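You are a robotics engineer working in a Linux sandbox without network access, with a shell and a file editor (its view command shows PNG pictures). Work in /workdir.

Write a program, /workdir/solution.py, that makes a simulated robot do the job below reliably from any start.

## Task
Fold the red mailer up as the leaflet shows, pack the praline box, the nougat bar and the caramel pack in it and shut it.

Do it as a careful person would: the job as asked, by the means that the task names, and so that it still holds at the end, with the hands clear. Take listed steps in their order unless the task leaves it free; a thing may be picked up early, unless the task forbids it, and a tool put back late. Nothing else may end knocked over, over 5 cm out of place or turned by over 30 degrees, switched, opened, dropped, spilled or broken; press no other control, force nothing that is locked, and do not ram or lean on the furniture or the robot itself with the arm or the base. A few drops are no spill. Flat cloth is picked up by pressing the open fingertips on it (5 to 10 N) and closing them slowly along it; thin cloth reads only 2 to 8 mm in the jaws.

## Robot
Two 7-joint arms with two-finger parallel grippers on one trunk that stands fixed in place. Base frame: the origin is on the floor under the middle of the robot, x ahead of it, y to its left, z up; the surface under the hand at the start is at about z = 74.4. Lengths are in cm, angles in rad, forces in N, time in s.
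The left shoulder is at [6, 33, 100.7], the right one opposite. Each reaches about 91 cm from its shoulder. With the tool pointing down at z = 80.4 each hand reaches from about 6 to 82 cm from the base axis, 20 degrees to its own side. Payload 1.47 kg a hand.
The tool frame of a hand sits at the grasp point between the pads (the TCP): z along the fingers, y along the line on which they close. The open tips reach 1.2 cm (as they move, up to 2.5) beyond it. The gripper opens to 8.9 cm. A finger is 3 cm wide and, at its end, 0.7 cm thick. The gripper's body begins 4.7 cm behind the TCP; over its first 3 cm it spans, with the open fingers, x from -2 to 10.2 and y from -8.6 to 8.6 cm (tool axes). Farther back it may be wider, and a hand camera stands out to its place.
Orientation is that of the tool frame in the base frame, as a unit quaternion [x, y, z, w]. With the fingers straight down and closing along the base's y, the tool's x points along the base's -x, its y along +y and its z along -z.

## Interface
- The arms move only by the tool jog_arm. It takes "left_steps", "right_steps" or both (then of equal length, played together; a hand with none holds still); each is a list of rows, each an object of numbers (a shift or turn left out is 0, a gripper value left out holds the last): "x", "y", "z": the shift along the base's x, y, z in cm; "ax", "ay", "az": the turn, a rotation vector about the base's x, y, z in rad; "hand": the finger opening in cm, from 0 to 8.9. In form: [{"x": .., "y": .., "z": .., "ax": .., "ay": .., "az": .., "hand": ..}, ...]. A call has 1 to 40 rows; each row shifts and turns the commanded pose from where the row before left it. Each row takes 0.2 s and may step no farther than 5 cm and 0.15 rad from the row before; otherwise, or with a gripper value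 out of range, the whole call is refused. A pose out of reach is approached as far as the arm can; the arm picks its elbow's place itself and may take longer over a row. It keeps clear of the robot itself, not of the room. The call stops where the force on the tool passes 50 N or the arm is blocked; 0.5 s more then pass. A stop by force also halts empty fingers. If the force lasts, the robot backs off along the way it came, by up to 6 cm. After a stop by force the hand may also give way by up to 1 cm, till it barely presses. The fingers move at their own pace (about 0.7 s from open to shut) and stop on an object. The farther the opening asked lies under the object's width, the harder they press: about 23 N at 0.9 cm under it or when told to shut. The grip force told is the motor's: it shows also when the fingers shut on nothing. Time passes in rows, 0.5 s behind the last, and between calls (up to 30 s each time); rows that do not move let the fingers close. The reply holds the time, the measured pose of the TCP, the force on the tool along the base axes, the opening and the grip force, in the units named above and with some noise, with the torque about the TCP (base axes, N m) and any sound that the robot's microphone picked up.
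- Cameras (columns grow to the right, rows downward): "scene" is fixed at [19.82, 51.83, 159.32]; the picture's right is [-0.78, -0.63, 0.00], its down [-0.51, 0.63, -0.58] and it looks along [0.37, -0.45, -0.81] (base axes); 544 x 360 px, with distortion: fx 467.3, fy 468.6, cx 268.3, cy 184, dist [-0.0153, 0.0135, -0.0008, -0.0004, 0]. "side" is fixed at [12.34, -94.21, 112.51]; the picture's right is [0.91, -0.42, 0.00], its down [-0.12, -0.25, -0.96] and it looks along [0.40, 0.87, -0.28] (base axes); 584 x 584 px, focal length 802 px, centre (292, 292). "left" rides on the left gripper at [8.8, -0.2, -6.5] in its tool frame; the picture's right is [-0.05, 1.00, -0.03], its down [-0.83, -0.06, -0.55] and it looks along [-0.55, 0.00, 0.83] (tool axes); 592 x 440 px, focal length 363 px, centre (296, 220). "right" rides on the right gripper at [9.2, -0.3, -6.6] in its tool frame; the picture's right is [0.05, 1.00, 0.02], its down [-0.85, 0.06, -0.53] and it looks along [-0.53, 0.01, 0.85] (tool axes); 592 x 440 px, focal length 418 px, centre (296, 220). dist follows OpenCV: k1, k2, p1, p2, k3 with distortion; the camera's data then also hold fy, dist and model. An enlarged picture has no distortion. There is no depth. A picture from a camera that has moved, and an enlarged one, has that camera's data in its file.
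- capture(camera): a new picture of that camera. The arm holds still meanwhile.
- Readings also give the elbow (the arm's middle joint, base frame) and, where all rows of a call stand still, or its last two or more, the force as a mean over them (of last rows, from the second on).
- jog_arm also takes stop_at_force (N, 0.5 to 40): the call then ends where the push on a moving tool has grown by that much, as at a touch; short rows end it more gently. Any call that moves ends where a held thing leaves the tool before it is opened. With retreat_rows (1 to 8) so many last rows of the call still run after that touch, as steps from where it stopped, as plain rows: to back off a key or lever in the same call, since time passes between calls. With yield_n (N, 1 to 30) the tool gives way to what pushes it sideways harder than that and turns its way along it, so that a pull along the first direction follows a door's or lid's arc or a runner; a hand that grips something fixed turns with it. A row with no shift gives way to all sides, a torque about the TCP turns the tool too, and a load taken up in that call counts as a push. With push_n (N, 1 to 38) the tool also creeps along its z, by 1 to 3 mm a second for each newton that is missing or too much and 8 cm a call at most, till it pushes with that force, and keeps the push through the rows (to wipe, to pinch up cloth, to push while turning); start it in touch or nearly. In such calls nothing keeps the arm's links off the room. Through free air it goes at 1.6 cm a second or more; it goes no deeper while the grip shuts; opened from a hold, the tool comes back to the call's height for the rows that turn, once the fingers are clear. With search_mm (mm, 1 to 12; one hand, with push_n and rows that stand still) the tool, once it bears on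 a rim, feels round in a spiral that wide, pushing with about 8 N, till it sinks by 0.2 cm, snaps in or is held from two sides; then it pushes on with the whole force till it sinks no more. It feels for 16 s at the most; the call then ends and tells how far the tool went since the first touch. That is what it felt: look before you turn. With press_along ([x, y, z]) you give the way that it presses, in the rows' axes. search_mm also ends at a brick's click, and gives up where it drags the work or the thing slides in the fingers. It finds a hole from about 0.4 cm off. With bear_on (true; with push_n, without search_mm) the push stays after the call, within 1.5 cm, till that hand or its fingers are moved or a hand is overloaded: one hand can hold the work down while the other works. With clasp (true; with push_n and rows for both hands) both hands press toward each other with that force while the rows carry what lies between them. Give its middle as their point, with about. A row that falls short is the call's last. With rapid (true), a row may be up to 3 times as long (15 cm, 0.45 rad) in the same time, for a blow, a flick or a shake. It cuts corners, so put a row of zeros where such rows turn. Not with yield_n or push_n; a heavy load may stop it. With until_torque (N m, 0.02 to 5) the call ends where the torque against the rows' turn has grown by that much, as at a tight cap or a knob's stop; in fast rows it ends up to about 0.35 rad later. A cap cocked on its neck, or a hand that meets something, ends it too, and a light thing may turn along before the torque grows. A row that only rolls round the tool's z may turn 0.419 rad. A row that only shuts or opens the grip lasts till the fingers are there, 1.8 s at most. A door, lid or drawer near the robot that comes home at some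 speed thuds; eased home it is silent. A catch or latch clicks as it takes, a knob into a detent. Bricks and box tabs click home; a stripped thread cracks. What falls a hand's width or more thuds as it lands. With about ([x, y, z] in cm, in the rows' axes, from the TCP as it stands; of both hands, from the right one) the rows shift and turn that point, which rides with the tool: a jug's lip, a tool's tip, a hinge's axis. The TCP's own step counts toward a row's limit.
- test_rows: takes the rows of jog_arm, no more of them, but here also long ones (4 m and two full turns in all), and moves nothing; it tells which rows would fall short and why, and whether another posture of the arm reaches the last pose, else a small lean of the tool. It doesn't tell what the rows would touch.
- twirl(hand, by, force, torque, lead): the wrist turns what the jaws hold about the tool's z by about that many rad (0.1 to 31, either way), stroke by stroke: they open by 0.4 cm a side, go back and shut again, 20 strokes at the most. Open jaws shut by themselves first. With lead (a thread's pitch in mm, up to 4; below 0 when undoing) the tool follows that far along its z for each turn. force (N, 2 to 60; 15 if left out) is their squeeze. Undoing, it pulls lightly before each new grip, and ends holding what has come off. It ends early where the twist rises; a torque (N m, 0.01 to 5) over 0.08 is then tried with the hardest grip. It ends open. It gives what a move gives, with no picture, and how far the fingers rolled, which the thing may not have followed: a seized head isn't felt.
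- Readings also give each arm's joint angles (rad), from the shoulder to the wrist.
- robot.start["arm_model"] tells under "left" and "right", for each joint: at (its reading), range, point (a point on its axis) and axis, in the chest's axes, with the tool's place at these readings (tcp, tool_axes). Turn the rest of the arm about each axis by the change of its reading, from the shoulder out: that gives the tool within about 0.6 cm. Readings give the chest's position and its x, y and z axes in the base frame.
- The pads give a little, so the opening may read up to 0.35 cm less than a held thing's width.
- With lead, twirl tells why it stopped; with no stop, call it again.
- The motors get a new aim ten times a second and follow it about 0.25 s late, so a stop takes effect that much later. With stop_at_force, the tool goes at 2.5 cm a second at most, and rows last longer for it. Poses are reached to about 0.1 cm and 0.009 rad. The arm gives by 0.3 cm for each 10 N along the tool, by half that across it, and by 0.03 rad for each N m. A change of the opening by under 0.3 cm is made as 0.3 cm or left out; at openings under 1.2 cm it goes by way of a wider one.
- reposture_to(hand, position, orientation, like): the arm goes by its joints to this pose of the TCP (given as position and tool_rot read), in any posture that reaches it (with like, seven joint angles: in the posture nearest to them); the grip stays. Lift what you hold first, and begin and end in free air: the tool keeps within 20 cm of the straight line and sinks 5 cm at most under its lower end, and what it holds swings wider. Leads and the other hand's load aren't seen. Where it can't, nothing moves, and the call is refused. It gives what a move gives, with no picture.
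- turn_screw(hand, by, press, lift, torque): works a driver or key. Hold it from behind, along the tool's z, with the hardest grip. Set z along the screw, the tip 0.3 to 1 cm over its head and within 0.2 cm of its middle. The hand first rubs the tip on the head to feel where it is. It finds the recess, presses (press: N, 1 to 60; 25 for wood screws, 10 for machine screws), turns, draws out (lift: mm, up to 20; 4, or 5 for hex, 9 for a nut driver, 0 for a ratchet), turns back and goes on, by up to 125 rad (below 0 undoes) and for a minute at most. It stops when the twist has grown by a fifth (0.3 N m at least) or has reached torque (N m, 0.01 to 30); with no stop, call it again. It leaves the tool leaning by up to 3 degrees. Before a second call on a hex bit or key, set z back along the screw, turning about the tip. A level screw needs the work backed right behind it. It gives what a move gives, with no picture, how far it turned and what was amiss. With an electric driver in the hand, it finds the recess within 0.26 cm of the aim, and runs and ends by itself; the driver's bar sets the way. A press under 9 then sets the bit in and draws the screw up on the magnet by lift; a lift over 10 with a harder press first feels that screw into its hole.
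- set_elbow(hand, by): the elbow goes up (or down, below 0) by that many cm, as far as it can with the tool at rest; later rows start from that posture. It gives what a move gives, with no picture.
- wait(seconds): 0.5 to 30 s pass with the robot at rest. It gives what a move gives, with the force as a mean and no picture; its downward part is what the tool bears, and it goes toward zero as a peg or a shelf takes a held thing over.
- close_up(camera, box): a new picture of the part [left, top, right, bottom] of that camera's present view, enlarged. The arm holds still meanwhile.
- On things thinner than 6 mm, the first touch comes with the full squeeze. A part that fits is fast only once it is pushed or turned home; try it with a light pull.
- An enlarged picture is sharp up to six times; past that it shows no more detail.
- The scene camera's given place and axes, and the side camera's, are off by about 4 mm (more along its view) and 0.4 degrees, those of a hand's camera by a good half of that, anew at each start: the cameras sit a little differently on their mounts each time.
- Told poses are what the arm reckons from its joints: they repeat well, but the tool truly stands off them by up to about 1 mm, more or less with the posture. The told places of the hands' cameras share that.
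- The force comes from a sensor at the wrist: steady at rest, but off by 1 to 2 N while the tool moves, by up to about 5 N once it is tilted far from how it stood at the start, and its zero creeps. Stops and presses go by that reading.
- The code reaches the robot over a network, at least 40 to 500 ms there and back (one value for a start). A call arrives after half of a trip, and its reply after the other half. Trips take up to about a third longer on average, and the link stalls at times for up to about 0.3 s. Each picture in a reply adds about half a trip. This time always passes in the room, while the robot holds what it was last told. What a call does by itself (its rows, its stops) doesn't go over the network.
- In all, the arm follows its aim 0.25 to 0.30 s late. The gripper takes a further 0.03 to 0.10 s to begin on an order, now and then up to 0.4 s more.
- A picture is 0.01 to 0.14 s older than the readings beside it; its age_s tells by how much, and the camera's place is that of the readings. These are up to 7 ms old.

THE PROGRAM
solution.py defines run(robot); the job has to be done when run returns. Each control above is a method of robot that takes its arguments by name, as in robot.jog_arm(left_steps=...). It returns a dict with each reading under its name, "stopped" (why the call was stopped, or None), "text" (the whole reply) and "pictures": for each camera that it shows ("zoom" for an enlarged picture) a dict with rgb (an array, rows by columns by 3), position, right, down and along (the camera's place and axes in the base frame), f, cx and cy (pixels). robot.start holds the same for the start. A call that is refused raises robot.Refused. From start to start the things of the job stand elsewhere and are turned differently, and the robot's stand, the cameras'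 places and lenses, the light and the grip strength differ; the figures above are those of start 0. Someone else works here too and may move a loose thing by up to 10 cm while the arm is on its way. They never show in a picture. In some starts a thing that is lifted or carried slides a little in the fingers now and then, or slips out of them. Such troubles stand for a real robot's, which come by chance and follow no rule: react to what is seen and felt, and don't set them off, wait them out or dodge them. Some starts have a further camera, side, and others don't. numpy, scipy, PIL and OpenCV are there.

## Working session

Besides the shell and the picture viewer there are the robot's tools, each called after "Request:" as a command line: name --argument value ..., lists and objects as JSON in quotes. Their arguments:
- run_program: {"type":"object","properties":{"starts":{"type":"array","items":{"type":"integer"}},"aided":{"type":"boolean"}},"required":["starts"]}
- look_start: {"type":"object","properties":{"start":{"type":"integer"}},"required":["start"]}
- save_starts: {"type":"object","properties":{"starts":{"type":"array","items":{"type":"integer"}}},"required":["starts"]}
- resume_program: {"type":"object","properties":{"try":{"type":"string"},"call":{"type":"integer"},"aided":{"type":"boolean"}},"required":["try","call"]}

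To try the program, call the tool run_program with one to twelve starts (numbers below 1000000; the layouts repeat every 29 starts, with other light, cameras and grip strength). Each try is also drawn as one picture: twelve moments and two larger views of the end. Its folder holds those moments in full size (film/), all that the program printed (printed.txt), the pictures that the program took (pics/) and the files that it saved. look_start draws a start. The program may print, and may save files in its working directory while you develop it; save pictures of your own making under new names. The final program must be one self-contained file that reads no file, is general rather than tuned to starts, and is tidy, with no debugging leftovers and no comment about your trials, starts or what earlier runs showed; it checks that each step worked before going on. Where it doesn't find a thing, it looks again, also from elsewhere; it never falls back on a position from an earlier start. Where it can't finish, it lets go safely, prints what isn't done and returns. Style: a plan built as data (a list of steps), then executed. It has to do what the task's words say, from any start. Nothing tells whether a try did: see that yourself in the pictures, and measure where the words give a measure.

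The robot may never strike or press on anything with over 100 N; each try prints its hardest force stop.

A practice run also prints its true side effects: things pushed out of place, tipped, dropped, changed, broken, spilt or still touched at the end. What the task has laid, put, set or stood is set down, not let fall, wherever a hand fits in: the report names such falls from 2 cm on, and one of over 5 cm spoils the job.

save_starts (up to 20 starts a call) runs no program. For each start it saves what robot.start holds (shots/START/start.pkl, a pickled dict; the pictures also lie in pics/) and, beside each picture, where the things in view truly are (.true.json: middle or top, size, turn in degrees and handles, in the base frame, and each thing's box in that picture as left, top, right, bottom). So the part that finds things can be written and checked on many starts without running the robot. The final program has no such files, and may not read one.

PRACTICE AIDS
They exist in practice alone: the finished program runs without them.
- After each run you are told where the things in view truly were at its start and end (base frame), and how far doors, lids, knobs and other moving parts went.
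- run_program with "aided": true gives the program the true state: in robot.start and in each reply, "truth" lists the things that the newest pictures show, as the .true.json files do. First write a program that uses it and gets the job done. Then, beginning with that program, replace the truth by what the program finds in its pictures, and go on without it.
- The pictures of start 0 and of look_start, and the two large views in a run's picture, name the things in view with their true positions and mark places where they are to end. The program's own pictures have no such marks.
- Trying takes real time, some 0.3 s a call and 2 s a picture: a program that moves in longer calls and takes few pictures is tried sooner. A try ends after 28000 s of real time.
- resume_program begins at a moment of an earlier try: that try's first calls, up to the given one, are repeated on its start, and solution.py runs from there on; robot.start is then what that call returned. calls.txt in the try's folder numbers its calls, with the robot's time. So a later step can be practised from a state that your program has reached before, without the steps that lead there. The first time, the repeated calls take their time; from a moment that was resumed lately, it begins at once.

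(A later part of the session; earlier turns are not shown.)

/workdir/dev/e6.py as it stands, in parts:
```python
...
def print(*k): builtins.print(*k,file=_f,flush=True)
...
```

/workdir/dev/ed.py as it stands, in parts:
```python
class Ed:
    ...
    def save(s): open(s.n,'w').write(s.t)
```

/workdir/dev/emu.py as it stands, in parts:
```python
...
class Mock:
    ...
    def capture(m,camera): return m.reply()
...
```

Request:
resume_program --try "122_start56" --call 281

```text
start 56: the program ran to its end; ended at 622 s after 12 calls; force stops 0; side effects: sweets box is still touched; sweets box right inner is still touched; picture: runs/124_start56/film.png
truly, at the start (base frame, cm): red mailer middle [41.6, 23.3, 74.5], turned -68.0 degrees; praline box middle [45.2, -12.0, 75.1], turned -139.0 degrees; red mailer inside top [42.0, 23.4, 74.6], turned -68.0 degrees; nougat bar middle [60.6, -12.1, 75.1], turned -8.0 degrees; caramel pack middle [61.6, 0.9, 75.2], turned -11.0 degrees; red mailer right inner wall middle [49.3, 4.5, 74.5], turned to 0.0 degrees (shut 90.0, open 0.0); red mailer front wall middle [33.0, 19.8, 74.5], turned to 0.0 degrees (shut 90.0, open 0.0); red mailer back wall middle [50.3, 26.8, 74.5], turned to -0.0 degrees (shut 90.0, open 0.0); red mailer right wall top middle [47.9, 7.9, 74.5], turned to 0.0 degrees (shut 90.0, open 0.0); red mailer left outer wall middle [36.8, 35.1, 74.5], turned to -0.0 degrees (shut 90.0, open 0.0); red mailer right outer wall middle [46.5, 11.4, 74.5], turned to -0.0 degrees (shut 90.0, open 0.0); red mailer left front ear middle [28.7, 30.6, 74.5], turned to -0.0 degrees (shut 90.0, open 0.0); red mailer right front ear middle [37.5, 9.0, 74.5], turned to -0.0 degrees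 (shut 90.0, open 0.0); red mailer left back ear middle [45.7, 37.6, 74.5], turned to 0.0 degrees (shut 90.0, open 0.0); red mailer right back ear middle [54.5, 16.0, 74.5], turned to 0.0 degrees (shut 90.0, open 0.0); red mailer left wall top middle [35.3, 38.7, 74.5], turned to 0.0 degrees (shut 90.0, open 0.0)
truly, at the end (base frame, cm): red mailer middle [42.0, 23.4, 74.5], turned -64.0 degrees; praline box middle [45.2, -12.0, 75.1], turned -139.0 degrees; nougat bar middle [60.6, -12.1, 75.1], turned -8.0 degrees; caramel pack middle [61.6, 0.9, 75.2], turned -11.0 degrees; red mailer right inner wall middle [50.1, 7.1, 78.7], turned to 48.4 degrees (shut 90.0, open 0.0); red mailer right wall top middle [49.3, 8.6, 75.6], turned to 8.1 degrees (shut 90.0, open 0.0); red mailer front wall middle [36.7, 20.8, 77.9], turned to 90.5 degrees (shut 90.0, open 0.0); red mailer back wall middle [47.4, 26.1, 77.9], turned to 87.8 degrees (shut 90.0, open 0.0); red mailer left inner wall middle [38.2, 31.1, 77.9], turned to 87.4 degrees (shut 90.0, open 0.0); red mailer right outer wall middle [47.7, 12.0, 75.0], turned to 8.4 degrees (shut 90.0, open 0.0); red mailer left outer wall middle [37.8, 31.8, 77.9], turned to 89.6 degrees (shut 90.0, open 0.0); red mailer left wall top middle [38.0, 31.5, 81.4], turned to 92.0 degrees (shut 90.0, open 0.0); red mailer right back ear middle [49.1, 16.7, 77.9], turned to 85.7 degrees (shut 90.0, open 0.0); red mailer right front ear middle [43.1, 14.0, 77.8], turned to 90.9 degrees (shut 90.0, open 0.0); red mailer lid middle [47.8, 26.3, 87.1], turned to -1.3 degrees (shut 90.0, open 0.0); red mailer right lid wing middle [52.7, 16.7, 87.1], turned to -1.5 degrees (shut 90.0, open 0.0)
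truly, parts that move: red mailer right inner wall turns from 90 (shut) to 0 (open) degrees: 0 at the start, 0 to 48.4 on the way, 48.4 at the end; red mailer front wall turns from 90 (shut) to 0 (open) degrees: 0 at the start, 0 to 90.5 on the way, 90.5 at the end; red mailer back wall turns from 90 (shut) to 0 (open) degrees: -0 at the start, -0 to 87.8 on the way, 87.8 at the end; red mailer right wall top turns from 90 (shut) to 0 (open) degrees: 0 at the start, 0 to 8.1 on the way, 8.1 at the end; red mailer left outer wall turns from 90 (shut) to 0 (open) degrees: -0 at the start, -0 to 89.6 on the way, 89.6 at the end; red mailer right outer wall turns from 90 (shut) to 0 (open) degrees: -0 at the start, -0 to 8.4 on the way, 8.4 at the end; red mailer left front ear turns from 90 (shut) to 0 (open) degrees: -0 at the start, -0 to -0 on the way, -0 at the end; red mailer right front ear turns from 90 (shut) to 0 (open) degrees: -0 at the start, -0 to 90.9 on the way, 90.9 at the end
604.4 None [41.31, 24.63, 77.35] [0.4, 0.9, 26.3] [0.215, 0.028, 0.017, 2.719, 1.058, 0.298, 1.257] 1.33
606.2 None [41.31, 24.63, 77.35] [0.4, 0.7, 26.5] [0.215, 0.028, 0.017, 2.719, 1.058, 0.298, 1.257] 0.29
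607.6 None [41.31, 24.63, 77.35] [0.4, 0.7, 26.5] [0.215, 0.028, 0.017, 2.719, 1.058, 0.298, 1.257] 0.29
609.0 None [41.31, 24.63, 77.35] [0.4, 0.7, 26.5] [0.215, 0.028, 0.017, 2.719, 1.058, 0.298, 1.257] 0.29
610.4 None [41.31, 24.63, 77.35] [0.5, 0.7, 26.4] [0.215, 0.028, 0.017, 2.719, 1.058, 0.298, 1.257] 0.29
611.8 None [41.31, 24.63, 77.35] [0.4, 0.6, 26.5] [0.215, 0.028, 0.017, 2.719, 1.058, 0.298, 1.257] 0.29
613.2 None [41.31, 24.63, 77.35] [0.5, 0.6, 26.5] [0.215, 0.028, 0.017, 2.719, 1.058, 0.298, 1.257] 0.29
614.6 None [41.31, 24.63, 77.35] [0.4, 0.6, 26.5] [0.215, 0.028, 0.017, 2.719, 1.058, 0.298, 1.257] 0.29
616.1 None [41.31, 24.63, 77.35] [0.4, 0.7, 26.5] [0.215, 0.028, 0.017, 2.719, 1.058, 0.298, 1.257] 0.29
617.5 None [41.31, 24.63, 77.35] [0.4, 0.7, 26.4] [0.215, 0.028, 0.017, 2.719, 1.058, 0.298, 1.257] 0.29
618.9 None [41.31, 24.63, 77.35] [0.4, 0.6, 26.5] [0.215, 0.028, 0.017, 2.719, 1.058, 0.298, 1.257] 0.29
620.3 None [41.3, 24.63, 77.35] [0.4, 0.6, 26.5] [0.215, 0.028, 0.017, 2.719, 1.058, 0.298, 1.257] 0.29
621.7 None [41.3, 24.63, 77.35] [0.3, 0.6, 26.5] [0.215, 0.028, 0.017, 2.719, 1.058, 0.298, 1.257] 0.29
```

```bash
cd /workdir && cat > solution.py <<'E'
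def run(robot):
    s=robot.start
    print(s['text'])
    for c in ('side','left','right'): robot.capture(camera=c)
E
```

```text
(no output)
```

Request:
resume_program --try "122_start56" --call 282

```text
start 56: the program ran to its end; ended at 606 s after 3 calls; force stops 1, the hardest at 50 N; side effects: sweets box is still touched; sweets box right inner is still touched; picture: runs/125_start56/film.png
truly, at the start (base frame, cm): red mailer middle [41.6, 23.3, 74.5], turned -68.0 degrees; praline box middle [45.2, -12.0, 75.1], turned -139.0 degrees; red mailer inside top [42.0, 23.4, 74.6], turned -68.0 degrees; nougat bar middle [60.6, -12.1, 75.1], turned -8.0 degrees; caramel pack middle [61.6, 0.9, 75.2], turned -11.0 degrees; red mailer right inner wall middle [49.3, 4.5, 74.5], turned to 0.0 degrees (shut 90.0, open 0.0); red mailer front wall middle [33.0, 19.8, 74.5], turned to 0.0 degrees (shut 90.0, open 0.0); red mailer back wall middle [50.3, 26.8, 74.5], turned to -0.0 degrees (shut 90.0, open 0.0); red mailer right wall top middle [47.9, 7.9, 74.5], turned to 0.0 degrees (shut 90.0, open 0.0); red mailer left outer wall middle [36.8, 35.1, 74.5], turned to -0.0 degrees (shut 90.0, open 0.0); red mailer right outer wall middle [46.5, 11.4, 74.5], turned to -0.0 degrees (shut 90.0, open 0.0); red mailer left front ear middle [28.7, 30.6, 74.5], turned to -0.0 degrees (shut 90.0, open 0.0); red mailer right front ear middle [37.5, 9.0, 74.5], turned to -0.0 degrees (shut 90.0, open 0.0); red mailer left back ear middle [45.7, 37.6, 74.5], turned to 0.0 degrees (shut 90.0, open 0.0); red mailer right back ear middle [54.5, 16.0, 74.5], turned to 0.0 degrees (shut 90.0, open 0.0); red mailer left wall top middle [35.3, 38.7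, 74.5], turned to 0.0 degrees (shut 90.0, open 0.0)
truly, at the end (base frame, cm): red mailer middle [42.0, 23.3, 74.5], turned -64.0 degrees; praline box middle [45.2, -12.0, 75.1], turned -139.0 degrees; nougat bar middle [60.6, -12.1, 75.1], turned -8.0 degrees; caramel pack middle [61.6, 0.9, 75.2], turned -11.0 degrees; red mailer right inner wall middle [50.2, 7.0, 78.8], turned to 48.4 degrees (shut 90.0, open 0.0); red mailer right wall top middle [49.4, 8.6, 75.6], turned to 7.8 degrees (shut 90.0, open 0.0); red mailer front wall middle [36.8, 20.7, 77.9], turned to 90.5 degrees (shut 90.0, open 0.0); red mailer back wall middle [47.4, 26.0, 77.9], turned to 87.8 degrees (shut 90.0, open 0.0); red mailer left inner wall middle [38.2, 31.1, 77.9], turned to 87.4 degrees (shut 90.0, open 0.0); red mailer right outer wall middle [47.7, 11.9, 75.0], turned to 8.6 degrees (shut 90.0, open 0.0); red mailer left outer wall middle [37.9, 31.7, 77.9], turned to 89.6 degrees (shut 90.0, open 0.0); red mailer left wall top middle [38.0, 31.4, 81.4], turned to 92.0 degrees (shut 90.0, open 0.0); red mailer right back ear middle [49.2, 16.6, 77.9], turned to 85.7 degrees (shut 90.0, open 0.0); red mailer right front ear middle [43.1, 13.9, 77.8], turned to 90.9 degrees (shut 90.0, open 0.0); red mailer lid middle [47.9, 26.2, 87.1], turned to -1.3 degrees (shut 90.0, open 0.0); red mailer right lid wing middle [52.7, 16.6, 87.1], turned to -1.5 degrees (shut 90.0, open 0.0)
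truly, parts that move: red mailer right inner wall turns from 90 (shut) to 0 (open) degrees: 0 at the start, 0 to 48.4 on the way, 48.4 at the end; red mailer front wall turns from 90 (shut) to 0 (open) degrees: 0 at the start, 0 to 90.5 on the way, 90.5 at the end; red mailer back wall turns from 90 (shut) to 0 (open) degrees: -0 at the start, -0 to 87.8 on the way, 87.8 at the end; red mailer right wall top turns from 90 (shut) to 0 (open) degrees: 0 at the start, 0 to 7.8 on the way, 7.8 at the end; red mailer left outer wall turns from 90 (shut) to 0 (open) degrees: -0 at the start, -0 to 89.6 on the way, 89.6 at the end; red mailer right outer wall turns from 90 (shut) to 0 (open) degrees: -0 at the start, -0 to 8.6 on the way, 8.6 at the end; red mailer left front ear turns from 90 (shut) to 0 (open) degrees: -0 at the start, -0 to -0 on the way, -0 at the end; red mailer right front ear turns from 90 (shut) to 0 (open) degrees: -0 at the start, -0 to 90.9 on the way, 90.9 at the end
t: 605.3
left_position: [41.27, 24.62, 77.4]
left_tool_rot: [0.518, 0.837, -0.086, 0.153]
left_wrist_force: [-0.2, -0.4, 1.5]
left_ft_torque: [0.06, -0.03, 0.01]
left_width: 0.0
left_finger_force: 18.2
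left_joint angles: [0.215, 0.024, 0.017, 2.723, 1.049, 0.3, 1.267]
left_elbow: [11.81, 31.62, 129.89]
right_position: [50.3, 6.55, 79.92]
right_tool_rot: [0.95, 0.223, -0.05, -0.212]
right_wrist_force: [-0.1, 0.3, 0.3]
right_ft_torque: [0.05, -0.06, -0.03]
right_width: 0.29
right_finger_force: 20.7
right_joint angles: [0.375, 0.611, 0.267, 1.775, 0.417, 0.756, -0.175]
right_elbow: [25.01, -24.0, 121.81]
right joints allow a turn about the tool's z of: [3.491, -3.665]
chest position: [0.0, -0.02, 100.69]
chest axes: [[1.0, 0.0, 0.0001], [0.0, 1.0, 0.0], [-0.0001, 0.0, 1.0]]
stops so far: 1, the hardest at 50 N
stopped in row 2 (left hand): the force on the tool passed its limit at 50 N (the readings are from after the stop); the commanded pose is now the measured one
```

```bash
cd /workdir && cp dev/final_solution.py solution.py && grep -H "passed its limit" runs/{08,09,10,11,12}*/printed.txt 2>/dev/null | cut -c1-170; for f in runs/{07,08,09,10,11}*/log.txt; do awk -v f=$f '/^==/{s=$0} /passed its limit/ && /!/{print f, s, substr($0,1,110)}' $f; done 2>/dev/null | cut -c1-220 | tail -30; grep -H "^Could not" runs/{101,110,122}*/printed.txt | cut -c1-150
```

```text
runs/101_start17/printed.txt:Could not roll the left inner wall in: stopped in row 2 (left hand): the force on the tool passed its limit at 59 N (the readings are from af
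runs/101_start22/printed.txt:Could not roll the left inner wall in: stopped in row 5 (left hand): the force on the tool passed its limit at 56 N (the readings are from af
runs/106_start46/printed.txt:Could not roll the left inner wall in: stopped in row 4 (left hand): the force on the tool passed its limit at 56 N (the readings are from af
runs/106_start46/printed.txt:Could not raise the right side wall: stopped in row 2 (left hand): the force on the tool passed its limit at 50 N (the readings are from afte
runs/106_start51/printed.txt:Could not roll the left inner wall in: stopped in row 5 (left hand): the force on the tool passed its limit at 53 N (the readings are from af
runs/118_start110/printed.txt:Could not clear the way for the tuck: stopped in row 5 (right hand): the force on the tool passed its limit at 62 N (the readings are from a
runs/118_start110/printed.txt:Could not clear the way for the tuck: stopped in row 5 (right hand): the force on the tool passed its limit at 76 N (the readings are from a
runs/118_start110/printed.txt:Could not clear the way for the tuck: stopped in row 5 (right hand): the force on the tool passed its limit at 74 N (the readings are from a
runs/122_start56/printed.txt:Could not raise the right side wall: stopped in row 2 (left hand): the force on the tool passed its limit at 50 N (the readings are from afte
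runs/122_start56/printed.txt:Could not raise the right side wall: stopped in row 3 (left hand): the force on the tool passed its limit at 56 N (the readings are from afte
runs/125_start56/printed.txt:stopped in row 2 (left hand): the force on the tool passed its limit at 50 N (the readings are from after the stop); the commanded pose is no
runs/071_start38/log.txt == roll the left inner wall in 193 512    ! 214 jog_arm ['stops so far: 1, the hardest at 61 N', 'row 3 (left hand): the force on the tool passed its
runs/071_start38/log.txt == roll the left inner wall in 226 600    ! 244 jog_arm ['stops so far: 2, the hardest at 61 N', 'row 5 (left hand): the force on the tool passed its
runs/071_start43/log.txt == roll the left inner wall in 234 584    ! 256 jog_arm ['heard: click, click', 'stops so far: 1, the hardest at 52 N', 'row 3 (left hand): the force
runs/071_start43/log.txt == roll the left inner wall in 268 666    ! 289 jog_arm ['stops so far: 2, the hardest at 54 N', 'row 2 (left hand): the force on the tool passed its
runs/078_start67/log.txt == roll the left inner wall in 199 455    ! 228 jog_arm ['stops so far: 1, the hardest at 55 N', 'row 4 (left hand): the force on the tool passed its
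runs/079_start67/log.txt     ! 5 jog_arm ['stops so far: 1, the hardest at 58 N', 'row 2 (left hand): the force on the tool passed its l
runs/106_start46/log.txt == roll the left inner wall in 202 460    ! 235 jog_arm ['row 4 (left hand): the force on the tool passed its limit at 56 N (the readings are from af
runs/106_start46/log.txt == raise the right side wall 258 561    ! 282 jog_arm ['row 2 (left hand): the force on the tool passed its limit at 50 N (the readings are from af
runs/106_start51/log.txt == roll the left inner wall in 233 536    ! 277 jog_arm ['row 5 (left hand): the force on the tool passed its limit at 53 N (the readings are from af
runs/118_start110/log.txt == clear the way for the tuck 34 1057    ! 46 jog_arm ['row 5 (right hand): the force on the tool passed its limit at 62 N (the readings are from af
runs/118_start110/log.txt == clear the way for the tuck 58 1093    ! 70 jog_arm ['row 5 (right hand): the force on the tool passed its limit at 76 N (the readings are from af
runs/118_start110/log.txt == clear the way for the tuck 82 1129    ! 94 jog_arm ['row 5 (right hand): the force on the tool passed its limit at 74 N (the readings are from af
runs/101_start15/printed.txt:Could not pack the praline box: it is not between the fingers
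runs/101_start17/printed.txt:Could not roll the left inner wall in: stopped in row 2 (left hand): the force on the tool passed its limit at 59 N (the 
runs/101_start18/printed.txt:Could not find the flat mailer: the views of the flat mailer do not agree
runs/101_start18/printed.txt:Could not find the flat mailer: the views of the flat mailer do not agree
runs/101_start18/printed.txt:Could not find the flat mailer: the views of the flat mailer do not agree
runs/101_start18/printed.txt:Could not find the flat mailer: the views of the flat mailer do not agree
runs/101_start22/printed.txt:Could not roll the left inner wall in: stopped in row 5 (left hand): the force on the tool passed its limit at 56 N (the 
runs/101_start26/printed.txt:Could not pack the caramel pack: stopped in row 5 (right hand): the held thing left the tool; the commanded pose is now t
runs/122_start45/printed.txt:Could not pack the praline box: stopped in row 6 (right hand): the held thing left the tool; the commanded pose is now th
runs/122_start53/printed.txt:Could not pack the nougat bar: stopped in row 5 (right hand): the held thing left the tool; the commanded pose is now the
runs/122_start56/printed.txt:Could not raise the right side wall: stopped in row 2 (left hand): the force on the tool passed its limit at 50 N (the re
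runs/122_start56/printed.txt:Could not raise the right side wall: stopped in row 3 (left hand): the force on the tool passed its limit at 56 N (the re
```

```bash
cd /workdir && python3 - <<'E'
from PIL import Image,ImageDraw
S=[52,81,139,192,45,49,50,53,54,55,56,57]
M=Image.new('RGB',(4*400,3*298))
for i,s in enumerate(S):
    im=Image.open(f'runs/122_start{s}/film.png').crop((690,600,1230,1000)).resize((400,298))
    ImageDraw.Draw(im).text((5,5),f'start {s}',fill='white')
    M.paste(im,(i%4*400,i//4*298))
M.save('dev/ends122.png')
E
cmp solution.py runs/122_start56/solution.py && echo "same as the tested file"; grep -nE "open\(|pickle|truth|import os|imwrite|\.save\(|start [0-9]|TODO|debug" solution.py; python3 -m pyflakes solution.py 2>&1 | head
```

```text
same as the tested file
python3.13: No module named pyflakes
```

View /workdir/dev/ends122.png

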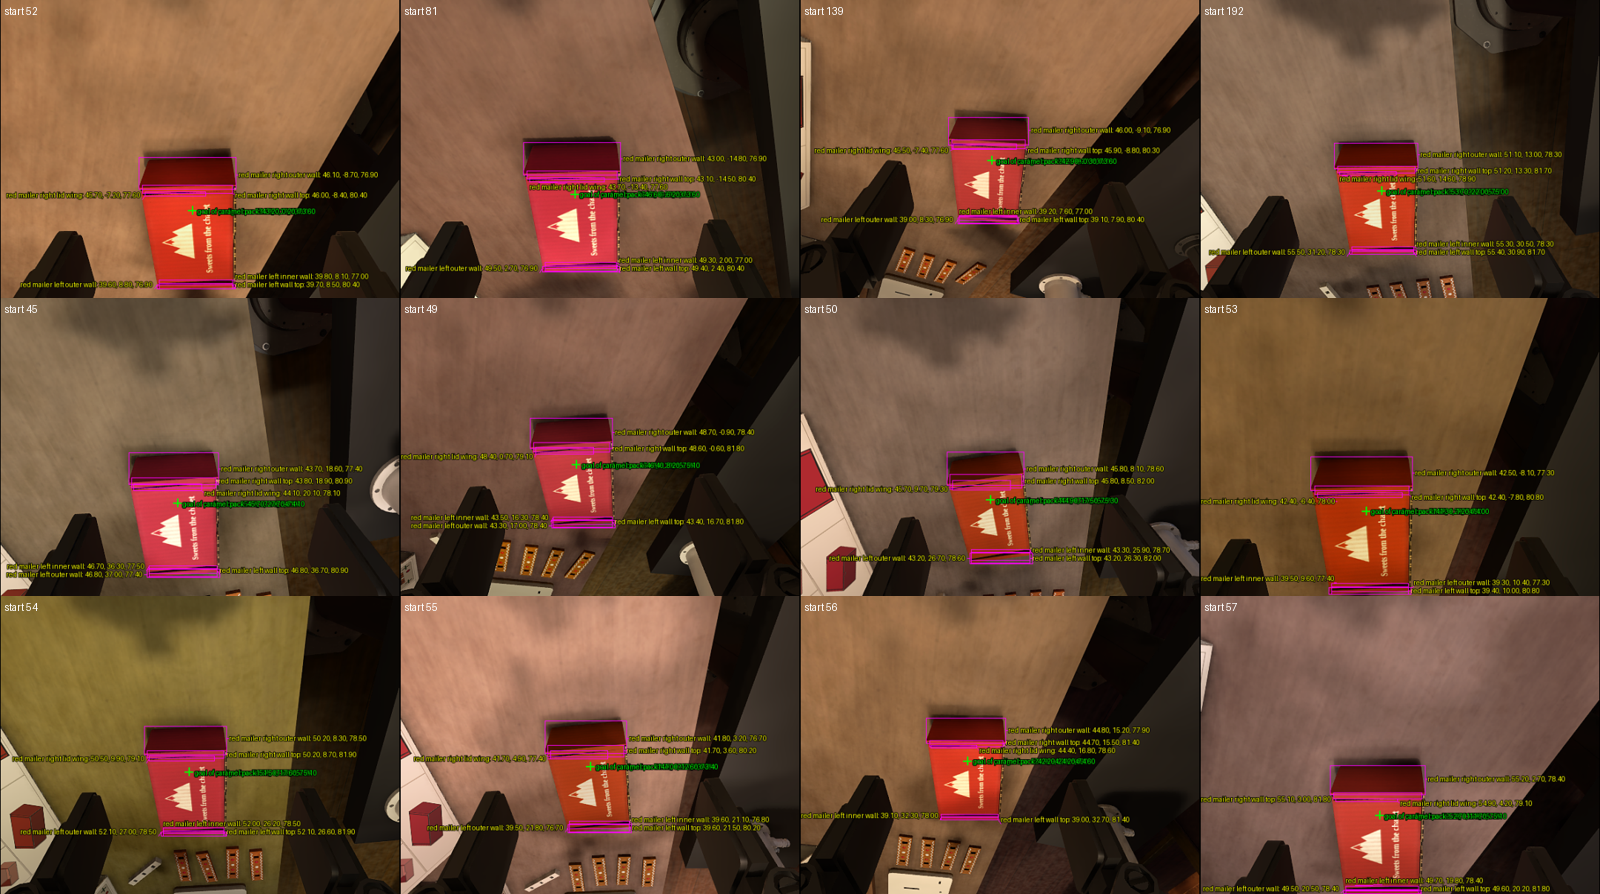

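```bash
cd /workdir && for d in runs/*; do if [ -f $d/solution.py ] && ! grep -q "truth" $d/solution.py; then echo "$d $(wc -l < $d/solution.py) lines, $(wc -l < $d/calls.txt) calls: $(tail -1 $d/printed.txt | cut -c1-70)"; fi; done | grep -v "^runs/122"; cmp solution.py runs/122_start45/solution.py && echo "solution.py is the tested file"
```

```text
runs/002_start0 7 lines, 5 calls: {'position': array([ 19.82,  51.83, 159.32]), 'right': array([-0.7791,
runs/101_start15 1356 lines, 556 calls: The mailer is folded, packed and shut.
runs/101_start16 1356 lines, 504 calls: The mailer is folded, packed and shut.
runs/101_start17 1356 lines, 517 calls: The mailer is folded, packed and shut.
runs/101_start18 1356 lines, 93 calls: Not done: find the flat mailer; bring it within reach; raise the front
runs/101_start19 1356 lines, 511 calls: The mailer is folded, packed and shut.
runs/101_start20 1356 lines, 533 calls: The mailer is folded, packed and shut.
runs/101_start21 1356 lines, 513 calls: The mailer is folded, packed and shut.
runs/101_start22 1356 lines, 546 calls: The mailer is folded, packed and shut.
runs/101_start23 1356 lines, 569 calls: The mailer is folded, packed and shut.
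runs/101_start24 1356 lines, 526 calls: The mailer is folded, packed and shut.
runs/101_start25 1356 lines, 516 calls: The mailer is folded, packed and shut.
runs/101_start26 1356 lines, 606 calls: The mailer is folded, packed and shut.
runs/110_start103 1407 lines, 526 calls: The mailer is folded, packed and shut.
runs/110_start110 1407 lines, 534 calls: The mailer is folded, packed and shut.
runs/110_start113 1407 lines, 603 calls: The mailer is folded, packed and shut.
runs/110_start140 1407 lines, 533 calls: The mailer is folded, packed and shut.
runs/110_start153 1407 lines, 512 calls: The mailer is folded, packed and shut.
runs/110_start163 1407 lines, 648 calls: The mailer is folded, packed and shut.
runs/110_start27 1407 lines, 531 calls: The mailer is folded, packed and shut.
runs/110_start28 1407 lines, 556 calls: The mailer is folded, packed and shut.
runs/110_start44 1407 lines, 539 calls: The mailer is folded, packed and shut.
runs/110_start48 1407 lines, 513 calls: The mailer is folded, packed and shut.
runs/110_start75 1407 lines, 505 calls: The mailer is folded, packed and shut.
runs/110_start80 1407 lines, 549 calls: The mailer is folded, packed and shut.
runs/124_start56 8 lines, 293 calls: 621.7 None [41.3, 24.63, 77.35] [0.3, 0.6, 26.5] [0.215, 0.028, 0.017,
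runs/125_start56 4 lines, 285 calls: stopped in row 2 (left hand): the force on the tool passed its limit a
solution.py is the tested file
```

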